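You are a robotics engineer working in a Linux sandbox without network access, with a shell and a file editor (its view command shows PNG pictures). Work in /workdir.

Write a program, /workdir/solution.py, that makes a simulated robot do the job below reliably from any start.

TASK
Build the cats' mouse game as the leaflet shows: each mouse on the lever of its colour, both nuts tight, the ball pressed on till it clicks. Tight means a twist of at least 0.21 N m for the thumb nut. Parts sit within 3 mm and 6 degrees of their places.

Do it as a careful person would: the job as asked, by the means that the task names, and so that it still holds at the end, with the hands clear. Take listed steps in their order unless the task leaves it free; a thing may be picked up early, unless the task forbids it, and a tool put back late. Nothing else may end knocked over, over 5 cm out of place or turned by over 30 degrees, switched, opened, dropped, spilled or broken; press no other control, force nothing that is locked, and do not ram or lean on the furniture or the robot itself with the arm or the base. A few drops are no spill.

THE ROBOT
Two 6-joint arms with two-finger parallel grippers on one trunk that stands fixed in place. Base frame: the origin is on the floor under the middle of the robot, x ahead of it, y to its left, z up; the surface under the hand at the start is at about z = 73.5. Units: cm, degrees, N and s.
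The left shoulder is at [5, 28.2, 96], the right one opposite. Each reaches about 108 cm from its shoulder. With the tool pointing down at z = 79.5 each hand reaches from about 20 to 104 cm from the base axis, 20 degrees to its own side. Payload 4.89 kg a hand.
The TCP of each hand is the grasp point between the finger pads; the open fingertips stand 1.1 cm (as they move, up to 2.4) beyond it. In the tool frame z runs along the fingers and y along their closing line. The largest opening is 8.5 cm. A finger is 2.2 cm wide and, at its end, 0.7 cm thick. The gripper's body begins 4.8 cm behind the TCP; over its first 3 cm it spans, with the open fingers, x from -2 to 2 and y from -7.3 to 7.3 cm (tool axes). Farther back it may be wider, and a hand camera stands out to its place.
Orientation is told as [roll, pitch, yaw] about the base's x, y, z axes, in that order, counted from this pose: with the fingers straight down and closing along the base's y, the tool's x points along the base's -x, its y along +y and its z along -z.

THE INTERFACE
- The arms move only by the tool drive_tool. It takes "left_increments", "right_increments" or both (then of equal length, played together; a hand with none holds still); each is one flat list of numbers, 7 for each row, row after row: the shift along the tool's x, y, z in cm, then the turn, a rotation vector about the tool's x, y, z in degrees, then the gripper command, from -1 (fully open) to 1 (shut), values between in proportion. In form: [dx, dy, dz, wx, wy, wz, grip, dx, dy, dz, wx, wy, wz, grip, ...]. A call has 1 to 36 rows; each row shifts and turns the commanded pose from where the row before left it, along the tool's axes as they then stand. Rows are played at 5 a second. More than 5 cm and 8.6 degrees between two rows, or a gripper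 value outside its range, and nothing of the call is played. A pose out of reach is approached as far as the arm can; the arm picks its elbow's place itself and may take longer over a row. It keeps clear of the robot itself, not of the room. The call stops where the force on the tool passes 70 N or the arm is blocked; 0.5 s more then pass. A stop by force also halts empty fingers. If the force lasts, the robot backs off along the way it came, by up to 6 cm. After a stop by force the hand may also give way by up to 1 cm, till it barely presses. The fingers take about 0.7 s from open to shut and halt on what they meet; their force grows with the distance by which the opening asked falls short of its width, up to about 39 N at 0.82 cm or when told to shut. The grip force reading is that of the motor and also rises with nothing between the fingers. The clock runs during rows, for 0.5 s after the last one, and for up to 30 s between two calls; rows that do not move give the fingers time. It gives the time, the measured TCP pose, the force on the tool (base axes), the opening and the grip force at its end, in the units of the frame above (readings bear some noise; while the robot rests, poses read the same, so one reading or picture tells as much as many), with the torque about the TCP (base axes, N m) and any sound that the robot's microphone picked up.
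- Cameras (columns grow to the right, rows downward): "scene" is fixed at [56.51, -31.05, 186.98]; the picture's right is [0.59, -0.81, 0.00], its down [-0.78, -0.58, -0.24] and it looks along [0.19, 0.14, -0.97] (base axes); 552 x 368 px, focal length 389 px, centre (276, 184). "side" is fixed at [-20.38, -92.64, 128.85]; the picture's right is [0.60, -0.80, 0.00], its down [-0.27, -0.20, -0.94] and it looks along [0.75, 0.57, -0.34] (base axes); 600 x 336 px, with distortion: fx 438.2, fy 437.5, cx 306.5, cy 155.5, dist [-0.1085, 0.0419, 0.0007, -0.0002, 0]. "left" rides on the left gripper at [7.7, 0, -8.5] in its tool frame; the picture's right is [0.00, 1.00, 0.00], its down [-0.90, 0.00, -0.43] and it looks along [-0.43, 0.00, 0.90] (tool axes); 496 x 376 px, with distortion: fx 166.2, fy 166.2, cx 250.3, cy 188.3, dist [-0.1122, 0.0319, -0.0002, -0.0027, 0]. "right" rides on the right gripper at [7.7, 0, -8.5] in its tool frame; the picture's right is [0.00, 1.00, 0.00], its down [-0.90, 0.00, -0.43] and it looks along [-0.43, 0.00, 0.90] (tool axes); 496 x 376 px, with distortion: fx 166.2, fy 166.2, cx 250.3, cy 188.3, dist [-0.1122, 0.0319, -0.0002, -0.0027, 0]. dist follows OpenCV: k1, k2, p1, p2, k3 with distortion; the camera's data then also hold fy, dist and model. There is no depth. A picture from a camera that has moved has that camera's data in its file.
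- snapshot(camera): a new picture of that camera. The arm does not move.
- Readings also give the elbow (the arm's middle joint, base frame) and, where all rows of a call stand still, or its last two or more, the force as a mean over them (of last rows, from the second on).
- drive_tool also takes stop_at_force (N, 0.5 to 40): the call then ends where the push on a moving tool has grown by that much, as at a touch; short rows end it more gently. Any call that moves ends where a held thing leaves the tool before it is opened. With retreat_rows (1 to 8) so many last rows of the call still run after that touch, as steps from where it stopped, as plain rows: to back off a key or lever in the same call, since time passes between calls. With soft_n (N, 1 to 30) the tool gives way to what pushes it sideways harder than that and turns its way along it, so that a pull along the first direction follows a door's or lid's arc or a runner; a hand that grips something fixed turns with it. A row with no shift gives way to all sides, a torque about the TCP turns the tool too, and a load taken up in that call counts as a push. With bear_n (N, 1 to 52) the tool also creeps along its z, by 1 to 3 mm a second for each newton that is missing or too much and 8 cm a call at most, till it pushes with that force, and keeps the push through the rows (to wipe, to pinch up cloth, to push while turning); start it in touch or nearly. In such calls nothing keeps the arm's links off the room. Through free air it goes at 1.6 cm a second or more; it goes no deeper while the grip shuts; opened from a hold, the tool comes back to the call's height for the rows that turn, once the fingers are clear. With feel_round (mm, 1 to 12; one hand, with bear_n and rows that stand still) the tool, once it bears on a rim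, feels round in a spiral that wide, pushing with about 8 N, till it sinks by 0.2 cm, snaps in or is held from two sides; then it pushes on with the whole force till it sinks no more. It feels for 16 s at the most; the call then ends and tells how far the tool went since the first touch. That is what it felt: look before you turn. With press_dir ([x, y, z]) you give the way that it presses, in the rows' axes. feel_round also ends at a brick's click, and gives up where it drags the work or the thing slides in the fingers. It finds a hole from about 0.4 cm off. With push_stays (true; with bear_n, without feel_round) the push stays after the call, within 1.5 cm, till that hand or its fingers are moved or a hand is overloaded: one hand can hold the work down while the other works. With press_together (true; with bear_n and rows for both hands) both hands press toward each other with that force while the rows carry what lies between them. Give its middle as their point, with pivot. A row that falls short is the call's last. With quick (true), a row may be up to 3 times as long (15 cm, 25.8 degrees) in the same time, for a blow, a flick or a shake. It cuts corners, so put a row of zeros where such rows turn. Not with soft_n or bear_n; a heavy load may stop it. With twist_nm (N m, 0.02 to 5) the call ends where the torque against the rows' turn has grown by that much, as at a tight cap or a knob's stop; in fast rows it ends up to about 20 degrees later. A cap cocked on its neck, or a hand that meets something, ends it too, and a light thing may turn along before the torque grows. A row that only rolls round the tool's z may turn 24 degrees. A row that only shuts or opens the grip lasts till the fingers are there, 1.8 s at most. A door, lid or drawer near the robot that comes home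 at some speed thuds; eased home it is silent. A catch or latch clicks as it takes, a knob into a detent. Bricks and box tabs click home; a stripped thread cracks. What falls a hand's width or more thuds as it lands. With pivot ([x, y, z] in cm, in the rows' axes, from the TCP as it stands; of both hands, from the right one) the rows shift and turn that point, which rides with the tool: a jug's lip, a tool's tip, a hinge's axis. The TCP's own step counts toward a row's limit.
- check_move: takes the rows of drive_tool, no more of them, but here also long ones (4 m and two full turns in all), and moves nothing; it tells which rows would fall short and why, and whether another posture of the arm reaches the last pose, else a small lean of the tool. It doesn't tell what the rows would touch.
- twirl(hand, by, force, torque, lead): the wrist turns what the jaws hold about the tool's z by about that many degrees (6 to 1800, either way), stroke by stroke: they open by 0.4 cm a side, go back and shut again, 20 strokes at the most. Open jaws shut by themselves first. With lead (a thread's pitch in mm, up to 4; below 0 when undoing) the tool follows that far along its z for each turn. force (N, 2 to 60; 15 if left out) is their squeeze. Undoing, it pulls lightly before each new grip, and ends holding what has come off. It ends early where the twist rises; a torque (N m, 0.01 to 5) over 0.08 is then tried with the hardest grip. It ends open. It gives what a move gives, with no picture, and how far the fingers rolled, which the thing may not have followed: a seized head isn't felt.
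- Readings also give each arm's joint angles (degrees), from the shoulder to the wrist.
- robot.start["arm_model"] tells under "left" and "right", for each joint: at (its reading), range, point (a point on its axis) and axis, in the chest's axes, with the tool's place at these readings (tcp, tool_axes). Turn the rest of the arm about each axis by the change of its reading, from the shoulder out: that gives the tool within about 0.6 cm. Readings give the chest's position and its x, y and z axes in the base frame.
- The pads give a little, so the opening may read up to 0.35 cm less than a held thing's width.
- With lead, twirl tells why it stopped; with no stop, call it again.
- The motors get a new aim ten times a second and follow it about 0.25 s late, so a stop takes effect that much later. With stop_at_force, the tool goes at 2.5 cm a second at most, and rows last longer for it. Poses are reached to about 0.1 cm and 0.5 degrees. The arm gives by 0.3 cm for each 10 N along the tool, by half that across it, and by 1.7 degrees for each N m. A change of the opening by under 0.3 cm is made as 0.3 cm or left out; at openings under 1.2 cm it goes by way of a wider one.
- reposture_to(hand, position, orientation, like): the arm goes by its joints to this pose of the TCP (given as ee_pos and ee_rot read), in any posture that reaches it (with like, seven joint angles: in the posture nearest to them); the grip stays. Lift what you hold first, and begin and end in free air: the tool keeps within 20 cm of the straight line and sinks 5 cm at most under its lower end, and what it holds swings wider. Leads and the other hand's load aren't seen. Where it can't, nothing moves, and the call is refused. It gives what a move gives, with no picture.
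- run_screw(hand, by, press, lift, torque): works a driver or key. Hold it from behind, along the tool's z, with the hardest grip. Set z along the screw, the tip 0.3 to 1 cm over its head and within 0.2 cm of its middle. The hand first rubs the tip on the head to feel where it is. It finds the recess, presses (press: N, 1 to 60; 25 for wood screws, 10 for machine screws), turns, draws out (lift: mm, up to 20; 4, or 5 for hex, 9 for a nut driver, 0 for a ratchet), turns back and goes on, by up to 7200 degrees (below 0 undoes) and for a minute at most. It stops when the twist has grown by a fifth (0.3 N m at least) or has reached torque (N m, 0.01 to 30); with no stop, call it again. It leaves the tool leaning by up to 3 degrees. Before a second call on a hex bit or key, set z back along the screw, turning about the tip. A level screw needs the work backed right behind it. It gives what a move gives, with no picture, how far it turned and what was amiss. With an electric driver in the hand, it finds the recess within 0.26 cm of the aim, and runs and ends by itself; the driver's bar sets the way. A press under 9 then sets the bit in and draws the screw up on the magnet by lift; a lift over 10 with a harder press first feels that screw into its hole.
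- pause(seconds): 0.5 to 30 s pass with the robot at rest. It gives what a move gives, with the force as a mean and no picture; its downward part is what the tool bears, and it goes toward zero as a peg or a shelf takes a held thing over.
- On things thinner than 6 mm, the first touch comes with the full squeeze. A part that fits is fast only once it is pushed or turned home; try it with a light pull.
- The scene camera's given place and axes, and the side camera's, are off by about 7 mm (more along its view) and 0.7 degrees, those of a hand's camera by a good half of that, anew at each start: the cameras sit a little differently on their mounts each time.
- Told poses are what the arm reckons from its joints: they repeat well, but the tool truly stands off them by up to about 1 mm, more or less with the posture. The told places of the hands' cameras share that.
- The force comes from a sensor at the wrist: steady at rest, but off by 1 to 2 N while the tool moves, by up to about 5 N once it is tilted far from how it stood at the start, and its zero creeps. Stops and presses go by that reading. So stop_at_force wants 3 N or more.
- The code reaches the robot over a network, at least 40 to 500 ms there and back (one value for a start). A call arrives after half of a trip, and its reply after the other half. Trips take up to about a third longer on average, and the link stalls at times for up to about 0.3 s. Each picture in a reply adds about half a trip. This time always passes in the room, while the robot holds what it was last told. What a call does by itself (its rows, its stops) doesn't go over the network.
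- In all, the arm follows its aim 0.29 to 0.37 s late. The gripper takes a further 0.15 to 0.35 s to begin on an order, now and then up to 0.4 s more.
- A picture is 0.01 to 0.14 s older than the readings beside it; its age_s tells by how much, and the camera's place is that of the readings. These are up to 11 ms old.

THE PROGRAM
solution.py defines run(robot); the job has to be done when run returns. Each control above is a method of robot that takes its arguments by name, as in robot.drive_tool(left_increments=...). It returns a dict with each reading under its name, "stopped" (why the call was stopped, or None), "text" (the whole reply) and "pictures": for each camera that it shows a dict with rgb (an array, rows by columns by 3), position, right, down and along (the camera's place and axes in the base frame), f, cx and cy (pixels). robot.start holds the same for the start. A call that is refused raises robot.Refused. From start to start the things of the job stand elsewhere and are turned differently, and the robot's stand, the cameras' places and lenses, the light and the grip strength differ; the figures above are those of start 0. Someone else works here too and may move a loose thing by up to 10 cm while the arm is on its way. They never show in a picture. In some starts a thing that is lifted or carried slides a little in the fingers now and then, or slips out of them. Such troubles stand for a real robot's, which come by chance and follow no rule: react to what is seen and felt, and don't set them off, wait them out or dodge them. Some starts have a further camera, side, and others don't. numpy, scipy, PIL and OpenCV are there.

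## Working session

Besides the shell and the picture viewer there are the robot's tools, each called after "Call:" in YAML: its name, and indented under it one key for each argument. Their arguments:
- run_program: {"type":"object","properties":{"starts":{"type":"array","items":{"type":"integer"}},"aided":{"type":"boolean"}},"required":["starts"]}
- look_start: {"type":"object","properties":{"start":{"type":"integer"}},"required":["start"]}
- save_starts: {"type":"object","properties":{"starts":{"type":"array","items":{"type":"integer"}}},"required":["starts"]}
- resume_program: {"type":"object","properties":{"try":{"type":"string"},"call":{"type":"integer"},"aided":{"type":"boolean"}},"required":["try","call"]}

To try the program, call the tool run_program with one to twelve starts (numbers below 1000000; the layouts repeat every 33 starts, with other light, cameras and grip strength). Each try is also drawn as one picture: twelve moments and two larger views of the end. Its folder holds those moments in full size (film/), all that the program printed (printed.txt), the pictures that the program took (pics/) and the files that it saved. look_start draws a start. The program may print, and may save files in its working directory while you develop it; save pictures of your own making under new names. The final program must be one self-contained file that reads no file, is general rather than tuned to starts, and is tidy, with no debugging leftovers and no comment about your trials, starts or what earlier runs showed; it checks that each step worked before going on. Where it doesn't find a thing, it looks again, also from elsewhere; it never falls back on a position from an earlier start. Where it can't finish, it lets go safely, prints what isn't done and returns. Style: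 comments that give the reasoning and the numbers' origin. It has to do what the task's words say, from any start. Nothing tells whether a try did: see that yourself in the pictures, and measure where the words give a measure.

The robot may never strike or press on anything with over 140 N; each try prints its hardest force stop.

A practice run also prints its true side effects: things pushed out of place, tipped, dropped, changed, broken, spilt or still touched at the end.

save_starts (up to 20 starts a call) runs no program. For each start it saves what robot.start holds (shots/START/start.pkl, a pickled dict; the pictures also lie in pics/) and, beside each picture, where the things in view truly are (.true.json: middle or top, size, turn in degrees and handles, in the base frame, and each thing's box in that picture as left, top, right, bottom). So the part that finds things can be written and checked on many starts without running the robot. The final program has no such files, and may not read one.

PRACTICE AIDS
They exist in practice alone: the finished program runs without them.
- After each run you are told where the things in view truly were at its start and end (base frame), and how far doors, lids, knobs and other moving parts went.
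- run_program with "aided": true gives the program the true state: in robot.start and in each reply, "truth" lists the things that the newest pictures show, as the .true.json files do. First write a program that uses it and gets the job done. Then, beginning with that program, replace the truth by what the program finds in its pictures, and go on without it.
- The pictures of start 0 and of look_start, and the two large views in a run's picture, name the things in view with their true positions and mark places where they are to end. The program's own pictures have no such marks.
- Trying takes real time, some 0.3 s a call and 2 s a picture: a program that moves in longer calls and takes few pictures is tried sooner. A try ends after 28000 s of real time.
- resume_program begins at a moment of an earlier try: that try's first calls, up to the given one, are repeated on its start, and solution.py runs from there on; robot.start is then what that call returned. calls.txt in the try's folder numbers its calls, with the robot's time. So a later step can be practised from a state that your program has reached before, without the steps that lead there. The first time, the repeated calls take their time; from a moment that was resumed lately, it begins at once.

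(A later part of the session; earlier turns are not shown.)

```bash
cd /workdir && cat src/40_find.py src/45_scene.py
```

```text
# ----------------------------------------------------------------------------------------------
# Finding things: a look from straight above proposes places, and the fit in space decides.
# ----------------------------------------------------------------------------------------------

CELL = 0.25  # of the pictures from above


def likeness(colours, name):
    """1 for the named colour, falling to 0. Strong colours fade and deepen with the light."""
    wanted = np.array(COLOURS[name], np.float32)
    strength = np.linalg.norm(wanted[:2])
    off, way = colours - wanted, wanted[:2] / strength
    along = (off[..., 0] * way[0] + off[..., 1] * way[1]) / (0.04 + 0.35 * strength)
    across = (off[..., 0] * way[1] - off[..., 1] * way[0]) / (0.05 + 0.17 * strength)
    return np.exp(-0.5 * (along ** 2 + across ** 2 + (off[..., 2] / (0.25 + 0.5 * strength)) ** 2))


def grain(image, faint):
    """The edges of an image as vectors of twice their angle, so that either sign counts alike;
    of length 1 where they are much steeper than `faint`."""
    image = image.reshape(*image.shape[:2], -1)
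    a, b = np.gradient(image, axis=(0, 1))
    aa, bb, ab = np.sum(a * a, 2), np.sum(b * b, 2), np.sum(a * b, 2)
    return np.dstack([aa - bb, 2 * ab]) / (aa + bb + faint ** 2)[..., None]


class Overhead:
    """Several views blended into one from above. Only what lies at the given height is sharp."""

    def __init__(self, views, low, high):
        self.views, self.low, self.layers = views, np.array(low, float), {}
        self.grid = np.moveaxis(np.mgrid[low[0]:high[0]:CELL, low[1]:high[1]:CELL, 0:1], 0, -1)[:, :, 0]

    def layer(self, height):
        height = round(height * 2.5) / 2.5
        if height not in self.layers:
            points = (self.grid + height * Z).astype(np.float32)
            total, weights = np.zeros(points.shape, np.float32), np.full(points.shape[:2], 1e-6)
            for view in self.views:
                eye = view.eye[:3, 3]
                near = slice(*np.searchsorted(points[0, :, 1], (eye[1] - 40, eye[1] + 40)))
                pixels = view.project(points[:, near])
                sight = np.linalg.norm(points[:, near] - eye, axis=2)
                weight = sample(view.clear, pixels) * view.inside(pixels) * (30 / sight) ** 6
                total[:, near] += weight[..., None] * sample(view.colours, pixels)
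                weights[:, near] += weight
            colours = (total / weights[..., None]).astype(np.float32)
            edges = grain(cv2.GaussianBlur(colours, (0, 0), 0.7) * np.float32((1.5, 1.5, 1)), 0.025)
            self.layers[height] = colours, cv2.GaussianBlur(edges, (0, 0), 0.8)
        return self.layers[height]


def stencil(shape, T):
    """A shape seen from above, around its origin: its area, the border outside that, its edges."""
    half = int(np.abs(apply(T, shape.cloud)[:, :2]).max() / CELL) + 7
    area = np.zeros((2 * half + 1,) * 2, np.uint8)

    def fill(points, value):
        corners = np.round((apply(T, points)[:, 1::-1] / CELL + half) * 16).astype(np.int32)
        cv2.fillConvexPoly(area, cv2.convexHull(corners), value, cv2.LINE_AA, 4)

    for corners in shape.corners:
        fill(corners, 255)
    for at, radius, side in shape.holes:
        if side * T[2, 2] > 0.9:
            fill(at + radius * ring(16), 0)
    area = cv2.GaussianBlur(area.astype(np.float32) / 255, (0, 0), 0.7)
    inner = area ** 3
    border = cv2.dilate(area, np.ones((7, 7))) * (1 - area) ** 3
    edges = grain(area, 0.2)
    return inner / inner.sum(), border / border.sum(), edges / np.linalg.norm(edges, axis=2).sum()


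def correlate(image, kernel):
    return cv2.filter2D(image, -1, kernel.astype(np.float32), borderType=cv2.BORDER_CONSTANT)


def proposals(part, overhead, floors):
    """Poses at which the view from above looks like such a part, the likeliest first."""
    kind, found = part.kind, []
    for rest, level in part.rests:
        turns = kind.yaws(rest, 5 if kind.long else 15)
        best = np.zeros(overhead.grid.shape[:2] + (3,), np.float32)
        tints = [likeness(overhead.layer(floor + level)[0], part.colour) for floor in floors]
        for yaw in [0] if kind.round and abs(rest[2, 2]) > 0.99 else turns:
            inner, border, edges = stencil(kind.shape, pose(rot=turn(Z, yaw)) @ rest)
            for floor, tint in zip(floors, tints):
                seen = overhead.layer(floor + level)[1]
                sharp = sum(correlate(seen[..., k], edges[..., k]) for k in (0, 1))
                score = np.maximum(sharp + 0.1, 0) * np.maximum(
                    correlate(tint, inner - 0.5 * border), 0)
                better = score > best[..., 0]
                best[better, 0], best[better, 1], best[better, 2] = score[better], yaw, floor
        score = best[..., 0]
        for i, j in np.argwhere((score == cv2.dilate(score, np.ones((9, 9)))) & (score > 0.01)):
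            _, yaw, floor = best[i, j]
            # The outlines of a lever and of the base hardly tell one end from the other.
            for flip in (0, 180) if kind.long and len(kind.same) == 1 else (0,):
                found.append((score[i, j],
                              pose(overhead.grid[i, j] + floor * Z, turn(Z, yaw + flip)) @ rest))
    return sorted(found, key=lambda entry: -entry[0])


def colour_share(body, colour, views, others):
    """How much of the body's visible bulk has the colour."""
    points = body.shape.cloud[::len(body.shape.cloud) // 150 + 1]
    points = points + 0.25 * unit(points.mean(0) - points)
    shares = []
    for view in views:
        spots, eye = apply(body.pose_in(view), points), view.eye[:3, 3]
        for other in others:
            spots = spots[~hidden(spots, eye, other.shape, other.pose_in(view), 0)]
        pixels = view.project(spots)
        shares += [*likeness(sample(view.colours, pixels[sample(view.clear, pixels) > 0.5]), colour)]
    return np.mean(shares) if shares else 0.0


def best_views(views, point, count):
    """The nearest views that show the point."""
    showing = [v for v in views if sample(v.clear, v.project(point)) > 0.5]
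    return sorted(showing, key=lambda v: np.linalg.norm(v.eye[:3, 3] - point))[:count]


def facing(mouse, views, within=180):
    """The pose of a fitted mouse, spun about its own axis by up to `within` degrees so that its
    eyes and ears fit too."""
    angles = np.arange(-within, within)
    spins, score = [pose(rot=turn(Z, a)) for a in angles], np.zeros(len(angles))
    for view in views:
        # An error of 0.1 in its place would pass for 5 degrees, so it is fitted to each view anew.
        body = Body(mouse.shape, mouse.pose_in(view), (0.15, 0.15, 0.05, 0.01, 0.01, 0.01))
        fit([body], [view], (), (1.5, 1, 0.7))
        T, eye = body.T, view.eye[:3, 3]
        scale = view.focal[0] / np.linalg.norm(T[:3, 3] - eye)  # pixels to the cm
        off = view.colours[..., :2] - COLOURS["ear"][:2]
        pink, dark = np.exp(-np.sum(off * off, 2) / 0.125), 0.5 - view.colours[..., 2] / 5
        # Each counts by how it stands out from a patch some times its size, against what a sure
        # find gives: where one is due in plain sight but is missing, that speaks against the spin.
        for marks, image, patch, sure in (EARS, pink, 1.6, 0.4), (EYES, dark, 0.8, 0.05):
            image = np.clip(255 * image, 0, 255).astype(np.uint8)
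            around = cv2.medianBlur(image, int(patch * scale) // 2 * 2 + 1)
            points = np.vstack([apply(T @ S, marks) for S in spins])
            found = sample((image.astype(np.float32) - around) / 255 / sure, view.project(points))
            seen = ~(hidden(points, eye, mouse.shape, T, -0.05)
                     | hidden(points, eye, gripper(view.opening), view.true_tool, 0.1))
            score += np.reshape(seen * (np.clip(found, 0, 2) - 0.2), (len(spins), -1)).mean(1)
    return mouse.T @ spins[np.argmax(gaussian_filter1d(score, 2, mode="wrap") - 1e-4 * abs(angles))]


def pointing(ball, views, others):
    """The pose of a fitted ball, turned so that its collar fits too. The sphere fits at any turn,
    so here only the collar's edges count; with too few of them, the pose stays."""
    collar, best = ball_shape(weight=0), (4.0, ball.T)
    for R in (LEVEL, *(S @ KINDS["ball"].rests[1][0][:3, :3] for S in SPINS)):
        body = Body(collar, pose(ball.T[:3, 3], R), (0.1, 0.1, 0.1, 4, 4, 5))
        fit([body], views, others, (2, 1))
        best = max(best, ((body.support - 0.45) * body.seen, body.T), key=lambda entry: entry[0])
    return best[1]


# ----------------------------------------------------------------------------------------------
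# The scene: what is where.
# ----------------------------------------------------------------------------------------------

TABLE = 73.5  # as the task gives it
BOARD = TABLE + 0.9  # the top of the loose board that the game lies on
# The board's edge is rounded, so it shows a little under the top. The table's front edge and its
# half width are told from the board's middle.
BOARD_SIZE = (17.4, 45.0)
BOARD_SHAPE = Shape().box((-17.4, 17.4), (-45, 45), (-0.9, -0.13), foot=0)
TABLE_FRONT, TABLE_SIDE = -23.35, 67.8

FLAT = (0.8, 0.8, 0.03, 0.1, 0.1, 4)  # the slack of a thing that is known to lie flat
LOOSE = (0.8, 0.8, 0.6, 8, 8, 8)  # and of one that may lean
SNUG = ("keeper", "block", "lid", "drum")  # their holes leave them under a millimetre of play


class Part(Body):
    def __init__(self, sort, colour):
        super().__init__(KINDS[sort].shape, None)
        self.sort, self.kind, self.colour = sort, KINDS[sort], colour
        self.name = f"{colour} {sort}"
        self.rests = self.kind.rests  # the ways in which it may lie
        self.on_base = None  # its pose on the base, once it is built in
        self.merit, self.flat = 0.0, sort == "base"  # how well it was seen; whether it lies flat
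        self.missed = 0  # how often in a row the hands have failed to get it
        self.astray = False

    def upset(self):
        """After a fall it may lie anywhere near, also on the game, and in any way."""
        self.astray, self.rests = True, self.kind.rests + self.kind.falls

    @property
    def centre(self):
        return apply(self.T, self.kind.middle)

    @property
    def lean(self):
        """The angle between its own upright and the room's."""
        return angle((self.T @ self.kind.same)[:, :3, 2], Z).min()


def depth_in(points, body):
    """How deep the points lie inside the body; below 0 outside."""
    points = apply(inv(body.T), points)
    return np.max([-(points @ planes[:, :3].T + planes[:, 3]).max(1)
                   for planes, _, _ in body.shape.solids], axis=0)


def leaning(kind, T):
    """Pose T tipped to all sides, as far as lifts the part's ends by about 2."""
    middle = apply(T, kind.middle)
    spread = (apply(T, kind.shape.cloud) - middle) * (1, 1, 0)
    lengthwise = np.linalg.svd(spread, full_matrices=False)[2][0]
    for way in (turn(Z, a) @ lengthwise for a in range(0, 360, 90 if kind.long else 45)):
        tip = min(np.degrees(np.arctan(2.2 / (spread @ way).max())), 40)
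        for lift in (0, 1.5) if kind.long else (0,):
            yield shifted(turned(T, tip * np.cross(Z, way), middle), lift * Z)


def jiggled(kind, T, chance):
    """Pose T, changed at random by about as much as one edge may be mistaken for the next."""
    spans = np.ptp(kind.shape.cloud, axis=0)
    tips = np.degrees(0.6 / np.hypot(np.roll(spans, 1), np.roll(spans, 2)))
    T = turned(T, T[:3, :3] @ chance.normal(0, tips), apply(T, kind.middle))
    return shifted(T, chance.normal(0, 0.2, 3))


class Scene:
    def __init__(self):
        self.chance = np.random.default_rng(0)
        self.board, self.base = Body(BOARD_SHAPE, np.eye(4), FLAT), Part("base", "beech")
        self.built = []  # the parts that are built in, in their order
        # Big and plain ones come first: what they explain is not mistaken for a smaller part.
        self.parts = [Part(*entry) for entry in [
            ("lid", "cheese"), ("keeper", "brown"), ("wall", "white"),
            *(("lever", colour) for colour in LANES), *[("drum", "teal")] * 2,
            *[("drum", "beige")] * 2, *[("block", "white")] * 2, ("ball", "pink"),
            *[("nut", "brass")] * 2, *(("mouse", colour) for colour in LANES)]]

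    def bodies(self, *but, near=None, radius=30):
        """The things whose places are known."""
        known = [b for b in (self.base, *self.parts) if b not in but and b.T is not None]
        return [b for b in known if near is None or b.held
                or np.linalg.norm(b.T[:2, 3] - near[:2]) < radius + b.kind.size]

    def move_base(self, T):
        self.base.T = T
        for part in self.built:
            part.T = T @ part.on_base

    def fit_game(self, T, slack, views, blurs, trials=()):
        """Fits the base from pose T on, as one body with the parts that sit on it without play.
        `trials` are fitted along, in place of their parts."""
        snug = [p for p in self.built if p.sort in SNUG]
        shape = Shape().join(self.base.shape, np.eye(4))
        for part in snug:
            shape.join(part.shape, part.on_base)
        game = Body(shape, T, slack)
        fit([game, *trials], views, self.bodies(self.base, *snug, *(t.part for t in trials)), blurs)
        return game

    def floor(self, points):
        """The height of the board or the table under the points; 0 beside the table."""
        x, y, _ = np.moveaxis(apply(inv(self.board.T), points), -1, 0)
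        return np.select([(abs(x) < BOARD_SIZE[0]) & (abs(y) < BOARD_SIZE[1]),
                          (x > TABLE_FRONT) & (abs(y) < TABLE_SIDE)], [BOARD, TABLE], 0)

    def at_back(self, points):
        """Whether points lie behind the board, where the leaflet and the basket stand."""
        x, y, _ = np.moveaxis(apply(inv(self.board.T), points), -1, 0)
        return (x > BOARD_SIZE[0] + 2) & (y > -33)

    def past_side(self, points):
        """How far points go beyond 10 from the table's left end; at 15 stands a tall cabinet."""
        x, y, _ = apply(inv(self.board.T), points).T
        return np.max((y - TABLE_SIDE - 10)[x > TABLE_FRONT - 9], initial=-99)

    def peril(self, part, points, height=8):
        """A rough chance that the part ends on the floor if it falls from that height there:
        it bounces or rolls the farther, the higher it was."""
        x, y, _ = np.moveaxis(apply(inv(self.board.T), points), -1, 0)
        inside = np.maximum(np.minimum(x - TABLE_FRONT, TABLE_SIDE - abs(y)), 0)
        return np.exp(-inside / (1.5 + (0.7 if part.kind.round else 0.4) * height))

    def over_base(self, point, margin=0):
        return all(abs(apply(inv(self.base.T), point)[:2]) < np.add((10, 18), margin))

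    def judge(self, part, T, views, slack=LOOSE, blurs=(3, 1.5, 0.9)):
        """Fits the part from pose T on; returns the fitted body and how well it is borne out."""
        body = Body(part.shape, T, slack)
        others = self.bodies(part, near=T[:3, 3], radius=12)
        if not views:
            return body, 0.0
        fit([body], views, others, blurs)
        if part.kind.round:  # its outline says nothing of its spin
            axis = body.T[:3, 2]
            R = swing(T[:3, 2], axis) @ T[:3, :3]
            if abs(axis[2]) < 0.95:  # lying, it is spun so that one of its grips closes level
                R = np.c_[np.cross(unit(np.cross(Z, axis)), axis), unit(np.cross(Z, axis)), axis]
            body.T = pose(body.T[:3, 3], R)
        fill = colour_share(body, part.colour, views, others)
        body.fill = fill  # DBG
        # A wrong fit often takes a smaller thing for a far one, which then lies in the table.
        # From close by, heights are surer.
        close = min(np.linalg.norm(view.eye[:3, 3] - T[:3, 3]) for view in views) < 26
        sunk = np.interp(self.sunk(part, body.T), (0.3, 1.2) if close else (0.5, 2), (1, 0.4))
        # Or it takes a piece of another part; of the two, the one that is sought first is surer.
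        clash = max((depth_in(apply(p.T, p.shape.cloud), body).max()
                     for p in takewhile(lambda p: p is not part, self.parts)
                     if p in others and p not in self.built and not p.held), default=0)
        return body, (body.support * min(fill / 0.5, 1) * min(body.seen / 12, 1) * sunk
                      * np.interp(clash, (0.5, 1), (1, 0.4)))

    def sunk(self, part, T):
        """How deep the part would lie in the board or the table."""
        points = apply(T, part.shape.cloud)
        inside = np.min(BOARD_SIZE - abs(apply(inv(self.board.T), points)[:, :2]), 1)
        return max(np.minimum(BOARD - points[:, 2], inside).max(), TABLE - points[:, 2].min(), 0)

    def find(self, part, overhead, least=0.3, floors=(TABLE, BOARD)):
        """Looks for a part in a view from above, and sets its pose if it is there."""
        guesses = [] if part.T is None else [part.T]
        scores = []
        for score, T in proposals(part, overhead, floors):
            points = apply(T, part.shape.cloud[::5])
            if self.at_back(T[:3, 3]) or any(np.mean(depth_in(points, b) > -0.3) > 0.2
                                             for b in self.bodies(part, near=T[:3, 3], radius=5) if not b.held):
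                continue
            if len(scores) == max(8, 4 * len(part.rests)) or score < 0.5 * max(scores, default=0):
                break
            scores.append(score)
            guesses.append(T)
        fits = [self.judge(part, T, best_views(overhead.views, apply(T, part.kind.middle), 4))
                for T in guesses]
        body, part.merit = max(fits, key=lambda entry: entry[1], default=(None, 0))
        if 0.2 < part.merit < 0.7 + 0.1 * part.astray:  # it may lean on something
            views = best_views(overhead.views, apply(body.T, part.kind.middle), 4)
            fits += [self.judge(part, T, views) for T in leaning(part.kind, body.T)]
            for k in range(36 * part.astray):  # in odd poses, the fit catches on wrong edges
                T = sorted(fits, key=lambda entry: -entry[1])[k % min(len(fits), 6 - k // 7)][0].T
                T = jiggled(part.kind, shifted(T, self.sunk(part, T) * Z), self.chance)
                fits.append(self.judge(part, T, views, blurs=(2, 1.5, 0.9)))
            body, part.merit = max(fits, key=lambda entry: entry[1])
        part.log = [(0, *f) for f in fits]  # DBG
        if part.merit < least:
            return False
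        part.T = body.T
        views = best_views(overhead.views, part.centre, 4)
        if part.sort == "ball":
            T = pointing(part, views, self.bodies(part, near=part.centre, radius=12))
            body, part.merit = self.judge(part, T, views)
            part.T = body.T
        part.flat = self.settle(part, views)
        return True

    def find_near(self, part, views):
        """Looks where the part was, then as far around as someone may have moved it."""
        floors = [TABLE, BOARD]
        if self.over_base(part.centre, 4):
            floors += [BOARD + z for z in (PLATE, 2.8, 4.2, 5.9, 8.1)]  # it may lie on the game
        for radius, least in (4, 0.6), (15, 0.45):
            reach = radius + part.kind.size
            if self.find(part, Overhead(views, part.centre[:2] - reach, part.centre[:2] + reach),
                         least, floors):
                return True
        part.T = None
        return False

    def settle(self, part, views):
        """If the part rests flat on the board or the table, that fixes its height and tilt."""
        floor = self.floor(apply(part.T, part.shape.cloud)).max()
        for rest, _ in part.rests:
            up = (part.T @ part.kind.same)[:, :3, :3] @ rest[2, :3]
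            if part.kind.round:  # it may have rolled
                axes = (part.T @ part.kind.same)[:, :3, 2]
                across = unit(Z - axes * axes[:, 2:])
                up = axes * rest[2, 2] + across * np.sqrt(max(1 - rest[2, 2] ** 2, 0))
            R = swing(max(up, key=lambda v: v[2]), Z) @ part.T[:3, :3]
            T = pose(part.centre - R @ part.kind.middle, R)
            T[2, 3] = floor - (part.shape.cloud @ R[2]).min()
            points = apply(T, part.shape.cloud)
            gaps = (points - apply(part.T, part.shape.cloud))[:, 2]
            # With no neighbour or edge to lean on it must lie flat, whatever shadows suggest.
            free = np.ptp(self.floor(points)) == 0 and all(
                depth_in(points, b).max() < -0.3
                for b in self.bodies(part, near=T[:3, 3], radius=13) if not b.held)
            if np.abs(gaps).max() < (0.7 if free else 0.45) and apart(T, part.T)[1] < 6 + 4 * free:
                flat, merit = self.judge(part, T, views, FLAT, (1.5, 0.9))
                if merit > (0.7 if free else 0.9) * part.merit:
                    part.T = flat.T
                    return True
        return False

    def find_base(self, views):
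        """Finds the base, with it how the cameras sit on the hands, and the board under it."""
        region = (56, -90), (122, 76)
        fits = [self.judge(self.base, T, best_views(views, T[:3, 3], 3), FLAT)[0]
                for _, T in proposals(self.base, Overhead(views, *region), [BOARD])[:10]]
        if not fits:
            return False
        self.base.T = max(fits, key=lambda body: body.support * min(body.seen / 300, 1)).T
        self.calibrate(views)
        overhead = Overhead(views, *region)

        def middle(axis, edges, near, within):
            """Where the long straight edges across this axis match their known spacing."""
            lines = [np.roll(overhead.layer(z)[1][..., 0].mean(1 - axis) * (1 - 2 * axis),
                             -round(offset / CELL)) for offset, z in edges]
            places = overhead.low[axis] + CELL * np.arange(len(lines[0]))
            return places[np.argmax(gaussian_filter1d(sum(lines), 1.5) * (abs(places - near) < within))]

        # The base lies about in the board's middle. Farther off, the table's ends would pass for
        # the board's, which are 23 from them.
        (x, y), near = BOARD_SIZE, self.base.T[:2, 3]
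        self.board.T = pose((
            middle(0, [(TABLE_FRONT, TABLE), (-x, BOARD), (x, BOARD)], near[0], x),
            middle(1, [(-TABLE_SIDE, TABLE), (-y, BOARD), (y, BOARD), (TABLE_SIDE, TABLE)], near[1], 11.5),
            BOARD))
        fit([self.board], views, [self.base])
        return min(self.base.support, self.board.support) > 0.5

    def calibrate(self, views):
        """Fits how the cameras sit on the hands: only then do views from all sides agree."""
        near = [v for v in views if abs(v.eye[1, 3] - self.base.T[1, 3]) < 34]
        self.base.T = pose((*self.base.T[:2, 3], BOARD), turn(Z, heading(self.base.T)))
        self.base.slack = np.array((1, 1, 0.003, 0.02, 0.02, 4))
        fit([self.base], near, (), (4, 2.5, 1.5, 1), dict.fromkeys(v.camera for v in near))

    def find_parts(self, views, first=()):
        middle = self.board.T[:2, 3]
        overhead = Overhead(views, middle - (29, TABLE_SIDE), middle + (30, TABLE_SIDE))
        for least in 0.65, 0.3:  # a doubtful find must not take the place of a sure one
            for part in (*first, *self.parts):
                if part.T is None:
                    self.find(part, overhead, least)

    def find_again(self, views, first=()):
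        """Forgets the loose parts that are no longer seen in their places, and seeks them. The
        parts `first` get the first choice, against all whose places are open to any doubt."""
        self.find_base_near(views)
        for part in self.bodies(self.base, *self.built):
            if not part.held and self.judge(
                    part, part.T, best_views(views, part.centre, 4))[1] < (0.8 if first else 0.45):
                part.T = None
        self.find_parts(views, first)

    def find_base_near(self, views):
        """Follows the base where it was nudged, or finds it as far off as it may have been put."""
        before = self.base.T

        def tried(T):
            self.move_base(T)
            # Where it overhangs the board, it may dip by half a degree.
            body = self.fit_game(T, (0.8, 0.8, 0.05, 0.3, 0.3, 4), best_views(views, T[:3, 3], 4),
                                 (6, 3, 1.5, 0.8))
            return body.support * min(body.seen / 100, 1), body.T

        fits = [tried(before)]
        if fits[0][0] < 0.62:
            overhead = Overhead(views, before[:2, 3] - 32, before[:2, 3] + 32)
            fits += [tried(T) for T in [
                T for _, T in proposals(self.base, overhead, [BOARD])
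                if apart(T, before)[0] < 14 and apart(T, before)[1] < 70][:5]]
        support, T = max(fits, key=lambda entry: entry[0])
        log("base", T[:3, 3], rotvec(T[:3, :3]), np.array([f[0] for f in fits]))  # DBG
        self.move_base(T if support > 0.5 else before)
        return support > 0.5
```

```bash
cd /workdir && cat src/50_arm.py src/65_steps.py src/99_debug.py; cat ed.py
```

```text
# ----------------------------------------------------------------------------------------------
# The arms.
# ----------------------------------------------------------------------------------------------

DOWN = np.diag([-1.0, 1.0, -1.0])  # the tool at roll, pitch and yaw 0
OPEN = 8.5
STRETCH = 0.992  # the elbow is still bent by 15 degrees


def tool_pose(at, angles=(0, 0, 0)):
    return pose(at, Rotation.from_euler("xyz", angles, degrees=True).as_matrix() @ DOWN)


def angles_of(T):
    return Rotation.from_matrix(T[:3, :3] @ DOWN).as_euler("xyz", degrees=True)


def line(A, B, step, angle_step=8.4):
    """Poses from A (left out) to B. Roll, pitch and yaw change evenly, so the wrist never goes
    round the back, where its joint ends."""
    a, b = angles_of(A), angles_of(B)
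    roll, pitch, yaw = abs(b - a)
    count = int(max(np.linalg.norm(B[:3, 3] - A[:3, 3]) / step,
                    np.hypot(roll + yaw, pitch) / angle_step)) + 1
    return [tool_pose(A[:3, 3] + s * (B[:3, 3] - A[:3, 3]), a + s * (b - a))
            for s in np.arange(1, count + 1) / count]


class Arm:
    """One arm: where its links go, how it is driven, and its camera."""

    # Link lengths from arm_model: upper arm, forearm, sideways step, wrist link, wrist to TCP.
    UPPER, FORE, SIDE, WRIST, HAND = 42.5, 39.2, 13.3, 10.0, 24.2

    def __init__(self, robot, name):
        self.robot, self.name, self.side = robot, name, 1 if name == "left" else -1
        self.reply, self.camera, self.clicked = robot.start, Camera(), False
        self.shoulder = (np.array(robot.start["chest position"]) + np.array(
            robot.start["arm_model"][name]["point"][0]) @ np.array(robot.start["chest axes"]))
        self.aim, self.asked = self.tool, OPEN  # the commanded pose and opening
        self.shunned = []  # tool poses at which the present step has gone wrong

    def read(self, key):
        return np.array(self.reply[f"{self.name}_{key}"], float)

    @property
    def tool(self):
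        return tool_pose(self.read("ee_pos"), self.read("ee_rot"))

    @property
    def opening(self):
        return float(self.read("width"))

    def posture(self, T):
        """For tool poses: the stretch of the arm (1 is straight), the last joint's angle, and
        the points that its wrist and forearm run through."""
        along = T[..., :3, 2]
        wrist = T[..., :3, 3] - self.HAND * along
        x, y, _ = np.moveaxis(wrist - self.shoulder, -1, 0)
        bearing = np.arctan2(y, x) + self.side * np.arcsin(np.minimum(self.SIDE / np.hypot(x, y), 1))
        across = np.stack([-np.sin(bearing), np.cos(bearing), 0 * bearing], -1)
        link = unit(np.cross(along, across))
        bend = wrist - self.WRIST * link
        end = bend + self.side * self.SIDE * across
        roll = np.degrees(np.arctan2(-np.sum(link * T[..., :3, 1], -1),
                                     -np.sum(link * T[..., :3, 0], -1)))
        stretch = np.linalg.norm(end - self.shoulder, axis=-1) / (self.UPPER + self.FORE)
        return stretch, roll, [wrist, bend, (bend + end) / 2, end,
                               *(end + k * unit(self.shoulder - end) for k in (8, 16, 24))]

    def reaches(self, T):
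        stretch, roll, _ = self.posture(T)
        return stretch < STRETCH and abs(roll) < 160 and abs(angles_of(T)[2]) < 170

    def within_reach(self, T):
        """T, drawn in toward the shoulder if it is too far out."""
        for _ in range(3):
            excess = max(self.posture(T)[0] - STRETCH, 0) * (self.UPPER + self.FORE)
            T = shifted(T, excess * unit((self.shoulder - T[:3, 3]) * (1, 1, 0)))
        return T

    def rows(self, path):
        rows, last = [], self.aim
        for T in path:
            step = inv(last) @ T
            rows += [*step[:3, 3], *rotvec(step[:3, :3]), 1 - 2 * self.asked / OPEN]
            last = T
        return [float(value) for value in rows]

    def note(self, reply, goal):
        """Keeps the commanded pose: by reckoning, which has no noise, unless the tool is elsewhere."""
        self.reply = reply
        self.clicked |= any(sound in str(reply.get("heard")) for sound in ("snap", "click"))
        distance, turning = apart(goal, self.tool)
        self.aim = self.tool if reply["stopped"] or distance > 0.15 or turning > 0.6 else goal

    def play(self, path, **options):
        """Drives through the poses; returns why it was stopped, or None."""
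        while path:
            piece, path = path[:36], path[36:]
            self.note(self.robot.drive_tool(**{f"{self.name}_increments": self.rows(piece)},
                                            **options), piece[-1])
            if self.reply["stopped"] or not path:
                break
            path = line(self.aim, path[0], 4.9) + path[1:]
        return self.reply["stopped"]

    def go(self, *goals, step=4.0, **options):
        path = [self.aim]
        for goal in goals:
            path += line(path[-1], goal, step)
        return self.play(path[1:], **options)

    def grip(self, opening):
        self.asked = float(np.clip(opening, 0, OPEN))
        for _ in range(3):  # a thing that shifts between the pads ends the call early
            if not self.play([self.aim] * 2):
                break
        return self.opening

    def look(self):
        picture = self.robot.snapshot(camera=self.name)["pictures"][self.name]
        self.camera.places.append(apply(inv(self.tool), picture["position"]))
        return View(picture, self.camera, self.opening)
# ----------------------------------------------------------------------------------------------
# The leaflet's steps 2 to 10.
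# ----------------------------------------------------------------------------------------------

# at: the part's origin on the base; entry: how far above that it first meets its peg or slot.
Step = namedtuple("Step", "sort colour at entry")

STEPS = [
    *(Step("lever", colour, (AXLE_X + 1.3, y, 2.82), 1.9) for colour, y in LANES.items()),
    Step("keeper", "brown", (AXLE_X, MIDDLE, 5.3), 1.5),
    *(Step("mouse", colour, (STUD_X, y, 4.02), 1.5) for colour, y in LANES.items()),
    *(Step("block", "white", (STUD_X, y, 4.18), 7.8) for y in ENDS),
    Step("wall", "white", (WALL_X, MIDDLE, 4.18), 0.8),
    Step("lid", "cheese", (STUD_X, MIDDLE, 7.58), 2.25),
    *(Step("nut", "brass", (STUD_X, y, 9.18), 1.0) for y in ENDS),
    *(Step("drum", colour, (*POST, 3.4 + 4 * k), 17.4 - 4 * k)
      for k, colour in enumerate(("beige", "teal", "beige", "teal"))),
    Step("ball", "pink", (*POST, 20.3), 1.4),
]


import pickle, time, os, traceback
np.set_printoptions(precision=2, suppress=True, linewidth=250)
CALLS = [0]
LOG = []
def log(*a):
    with open("log.txt", "a") as f: print(f"[{CALLS[0]}]", *a, file=f)
def state_of(b):
    S = b.scene
    return dict(parts=[(p.T, p.held, p.on_base, p.flat, p.merit) for p in (S.base, *S.parts)], board=S.board.T, built=[S.parts.index(p) for p in S.built],
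                arms=[(a.aim, a.asked, a.camera.error, a.camera.woods) for a in b.arms], width=b.width, calls=CALLS[0], places=[np.median(a.camera.places, 0) if a.camera.places else None for a in b.arms],
                move=b.move and tuple(b.move._replace(arm=b.arms.index(b.move.arm), then=None)))
def restore(b, st):
    S = b.scene
    for p, v in zip((S.base, *S.parts), st["parts"]):
        p.T, p.held, p.on_base, p.flat, p.merit = v
        if p.held: b.held = p
    S.built[:] = [S.parts[k] for k in st["built"]] if "built" in st else sorted((p for p in S.parts if p.on_base is not None), key=lambda p: np.argmin([np.linalg.norm(p.on_base[:3, 3] - s.at) for s in STEPS]))
    S.board.T, b.width, CALLS[0] = st["board"], st["width"], st["calls"]
    if st.get("move"): m = Move(*st["move"]); b.move = m._replace(arm=b.arms[m.arm])
    for a, v in zip(b.arms, st["arms"]):
        a.aim, a.asked, a.camera.error, a.camera.woods = v
        a.camera.places = [st["places"][b.arms.index(a)]] * 20 if "places" in st else []
        a.camera.woods = [w for w in a.camera.woods if not np.isnan(w).any()]
MARKS = {}
def mark(name, b, **more):
    st = state_of(b); st.update({k: tuple(v) if isinstance(v, tuple) else v for k, v in more.items()}); st["name"] = name
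    MARKS[CALLS[0]] = st
    if name != "hover": log("=====", name, more.get("step", ("", ""))[:2], f"t={max(a.reply['time'] for a in b.arms):.0f}")
    pickle.dump((MARKS, LOG), open("marks.pkl", "wb"))
class Spy:
    def __init__(self, robot):
        self.robot, self.start, self.b, self.Refused = robot, robot.start, None, robot.Refused
    def __getattr__(self, name):
        def call(**k):
            r = getattr(self.robot, name)(**k)
            CALLS[0] += 1
            e = {x: y for x, y in r.items() if x not in ("pictures", "text", "truth")}
            if name == "snapshot":
                e["picture"] = {x: y for x, y in r["pictures"][k["camera"]].items() if x != "rgb"}
                e["state"] = state_of(self.b) if self.b else None
                e["opening"] = [a.opening for a in self.b.arms if a.name == k["camera"]][0]
                e["tool"] = [a.tool for a in self.b.arms if a.name == k["camera"]][0]
                e["truth"] = r.get("truth")
                os.makedirs("views", exist_ok=True)
                cv2.imwrite(f"views/{CALLS[0]}.png", np.asarray(r["pictures"][k["camera"]]["rgb"])[:, :, ::-1])
                if e["state"]: e["state"]["arms"] = [(*v[:3], np.median(v[3], 0) if v[3] else None) for v in e["state"]["arms"]]
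            elif r["stopped"] or name != "drive_tool": e["text"] = r["text"]
            for x in r:
                if 'leant' in x or 'blocked' in str(r.get('stopped')) and x == 'stopped': log('!!!!', x, r['stopped'])
            LOG.append((CALLS[0], name, {x: y for x, y in k.items()}, e))
            return r
        return call
_init = Hands.__init__
def _spied(self, robot):
    spy = Spy(robot); _init(self, spy); spy.b = self
Hands.__init__ = _spied
_run = run
def guarded(f):
    def run(robot):
        try: f(robot)
        except SystemExit: pass
        except Exception: print(traceback.format_exc()[-700:])
        pickle.dump((MARKS, LOG), open("marks.pkl", "wb"))
    return run
run = guarded(_run)
def resumed(robot, run, call):
    """Builder in the state of the last mark or snapshot up to this call."""
    M, L = pickle.load(open(f"/workdir/runs/{run}/marks.pkl", "rb"))
    start = pickle.load(open("/workdir/shots/0/start.pkl", "rb"))
    class R:
        def __getattr__(self, name): return getattr(robot, name)
    r = R(); r.start = start
    b = Builder(r)
    if call in M: st = M[call]
    else:
        st = [l for l in L if l[0] <= call and l[1] == "snapshot"][-1][3]["state"]
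        st["arms"] = [(*v[:3], [v[3]] * 9) for v in st["arms"]]
    restore(b, st); CALLS[0] = call
    MARKS.update({k: v for k, v in M.items() if k <= call}); LOG.extend(l for l in L if l[0] <= call)
    for a in b.arms:
        a.reply = [l for l in L if l[0] <= call and l[1] != "snapshot"][-1][3]
        if call not in M: a.aim = a.tool
    return b, st
def extra(r):
    return [l for l in r["text"].split("\n") if not l.startswith(("time", "left", "right", "chest", "hardest", "stops so"))]
def sub(f,*pairs):
    f='/workdir/src/'+f; s=open(f).read()
    for a,b in pairs:
        assert s.count(a)>=1,(f,a); s=s.replace(a,b)
    open(f,'w').write(s)
def cut(f,start,end,new):
    f='/workdir/src/'+f; s=open(f).read(); i=s.index(start); j=s.index(end,i+1) if end else len(s)
    open(f,'w').write(s[:i]+new+s[j:])
```

```bash
cd /workdir && cp -r src tmp/src_h && cat > tidy.sh <<'EOF'
#!/bin/bash
# tidy.sh : final.py = src without the debug module and DBG lines
cd /workdir; cat $(ls src/*.py | grep -v 99_debug) | grep -v '# DBG' > final.py; python3 -m py_compile final.py; wc -l final.py
EOF
chmod +x tidy.sh && ./tidy.sh && for f in src/[1-8]*.py; do grep -v '# DBG' $f | awk -v f=$f 'length>100{print f": "length": "$0}'; done; python3 -m pyflakes final.py 2>&1 | head; python3 -m pycodestyle --version; python3 -m flake8 --version; python3 -m pylint --version
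```

```text
2374 final.py
src/20_parts.py: 101:     nut = Shape().lathe([(1.35, -0.48), (1.35, 0.48)]).lathe([(0.76, -1.0), (0.76, -0.48)], foot=0.5)
src/40_find.py: 104:         self.grid = np.moveaxis(np.mgrid[low[0]:high[0]:CELL, low[1]:high[1]:CELL, 0:1], 0, -1)[:, :, 0]
src/40_find.py: 101:         shares += [*likeness(sample(view.colours, pixels[sample(view.clear, pixels) > 0.5]), colour)]
src/45_scene.py: 112:                                              for b in self.bodies(part, near=T[:3, 3], radius=5) if not b.held):
src/45_scene.py: 104:             return places[np.argmax(gaussian_filter1d(sum(lines), 1.5) * (abs(places - near) < within))]
src/45_scene.py: 107:             middle(1, [(-TABLE_SIDE, TABLE), (-y, BOARD), (y, BOARD), (TABLE_SIDE, TABLE)], near[1], 11.5),
src/50_arm.py: 101:         bearing = np.arctan2(y, x) + self.side * np.arcsin(np.minimum(self.SIDE / np.hypot(x, y), 1))
src/50_arm.py: 103:         """Keeps the commanded pose: by reckoning, which has no noise, unless the tool is elsewhere."""
src/60_plan.py: 101:                 cost += 1.5 * np.exp(-np.sum(((tools - T)[:, :3] / (0.5, 0.5, 0.5, 3)) ** 2, (1, 2)))
src/60_plan.py: 102:     for lean, yaw in product((0 * X, *20 * ring(8), *40 * ring(8)), (0, 45, -45, 90, -90, 135, -135)):
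src/70_hands.py: 105:             cost += self.scene.chance.uniform(0, min(self.attempt, 2))  # after a setback, from elsewhere
src/70_hands.py: 104:         cloud, middle = apply(start @ part.T, part.shape.cloud), apply(start @ part.T, part.kind.middle)
src/70_hands.py: 108:             room = [min(ground.gap(cloud + shift, 0.4), ground.room(arm, shifted(start, shift), self.width))
src/70_hands.py: 105:             for k, (shift, lift) in enumerate(takewhile(lambda entry: entry[1] < 4, zip(shifts, lifts))):
src/70_hands.py: 103:                     path = [shifted(start, s + max(z, 0.6) * Z) for s, z in zip(shifts[:k + 1], lifts)]
src/70_hands.py: 102:         # The squeezed ball looks farther off than it is. Hanging straight, it can only slide along z.
src/70_hands.py: 101:         """Slides a part that cannot be gripped a little way, with the shut fingertips on its top."""
src/70_hands.py: 102:             return Holds(self.arms, part.kind, [part.T], Ground(scene, part, *without), daring=daring)
src/80_build.py: 101:         what sits on its pegs. It comes a good cm nearer than needed, as it creeps under the work."""
src/80_build.py: 102:         if self.stretch_for(base.T) < (0.989 if scene.built else 0.982) and abs(heading(base.T)) < 10:
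src/80_build.py: 101:         lane = Body(Shape().box((-12, 10 + base.T[0, 3] - goal[0, 3]), (-19.5, 19.5), (-1, 3)), goal)
src/80_build.py: 105:         game = scene.fit_game(scene.base.T, (0.3, 0.3, 0.08, 0.2, 0.2, 1), views, (4, 2, 1, 0.6), trials)
src/80_build.py: 102:         levers = [p for p in scene.parts if step.sort == "mouse" and p.name == f"{step.colour} lever"]
src/80_build.py: 104:             if apart(held.T, inv(self.move.grip))[0] > 0.3 or apart(held.T, inv(self.move.grip))[1] > 3:
src/80_build.py: 108:             miss = np.abs(apply(shifted(home, up), ends) - apply(view.true_tool, ends)).max((0)) / (1, 1, 3)
src/80_build.py: 102:         0.15 off; then it sinks from about 1.25 over its seat to 0.75. Else a spot beside is tried."""
src/80_build.py: 102:         if step.sort == "nut":  # from this turn of the hand, the strokes keep its camera off the post
src/80_build.py: 108:                     self.move.arm.shunned += [T @ self.move.grip for T in (self.move.start, self.move.goal)]
python3.13: No module named pyflakes
python3.13: No module named pycodestyle
python3.13: No module named flake8
python3.13: No module named pylint
```

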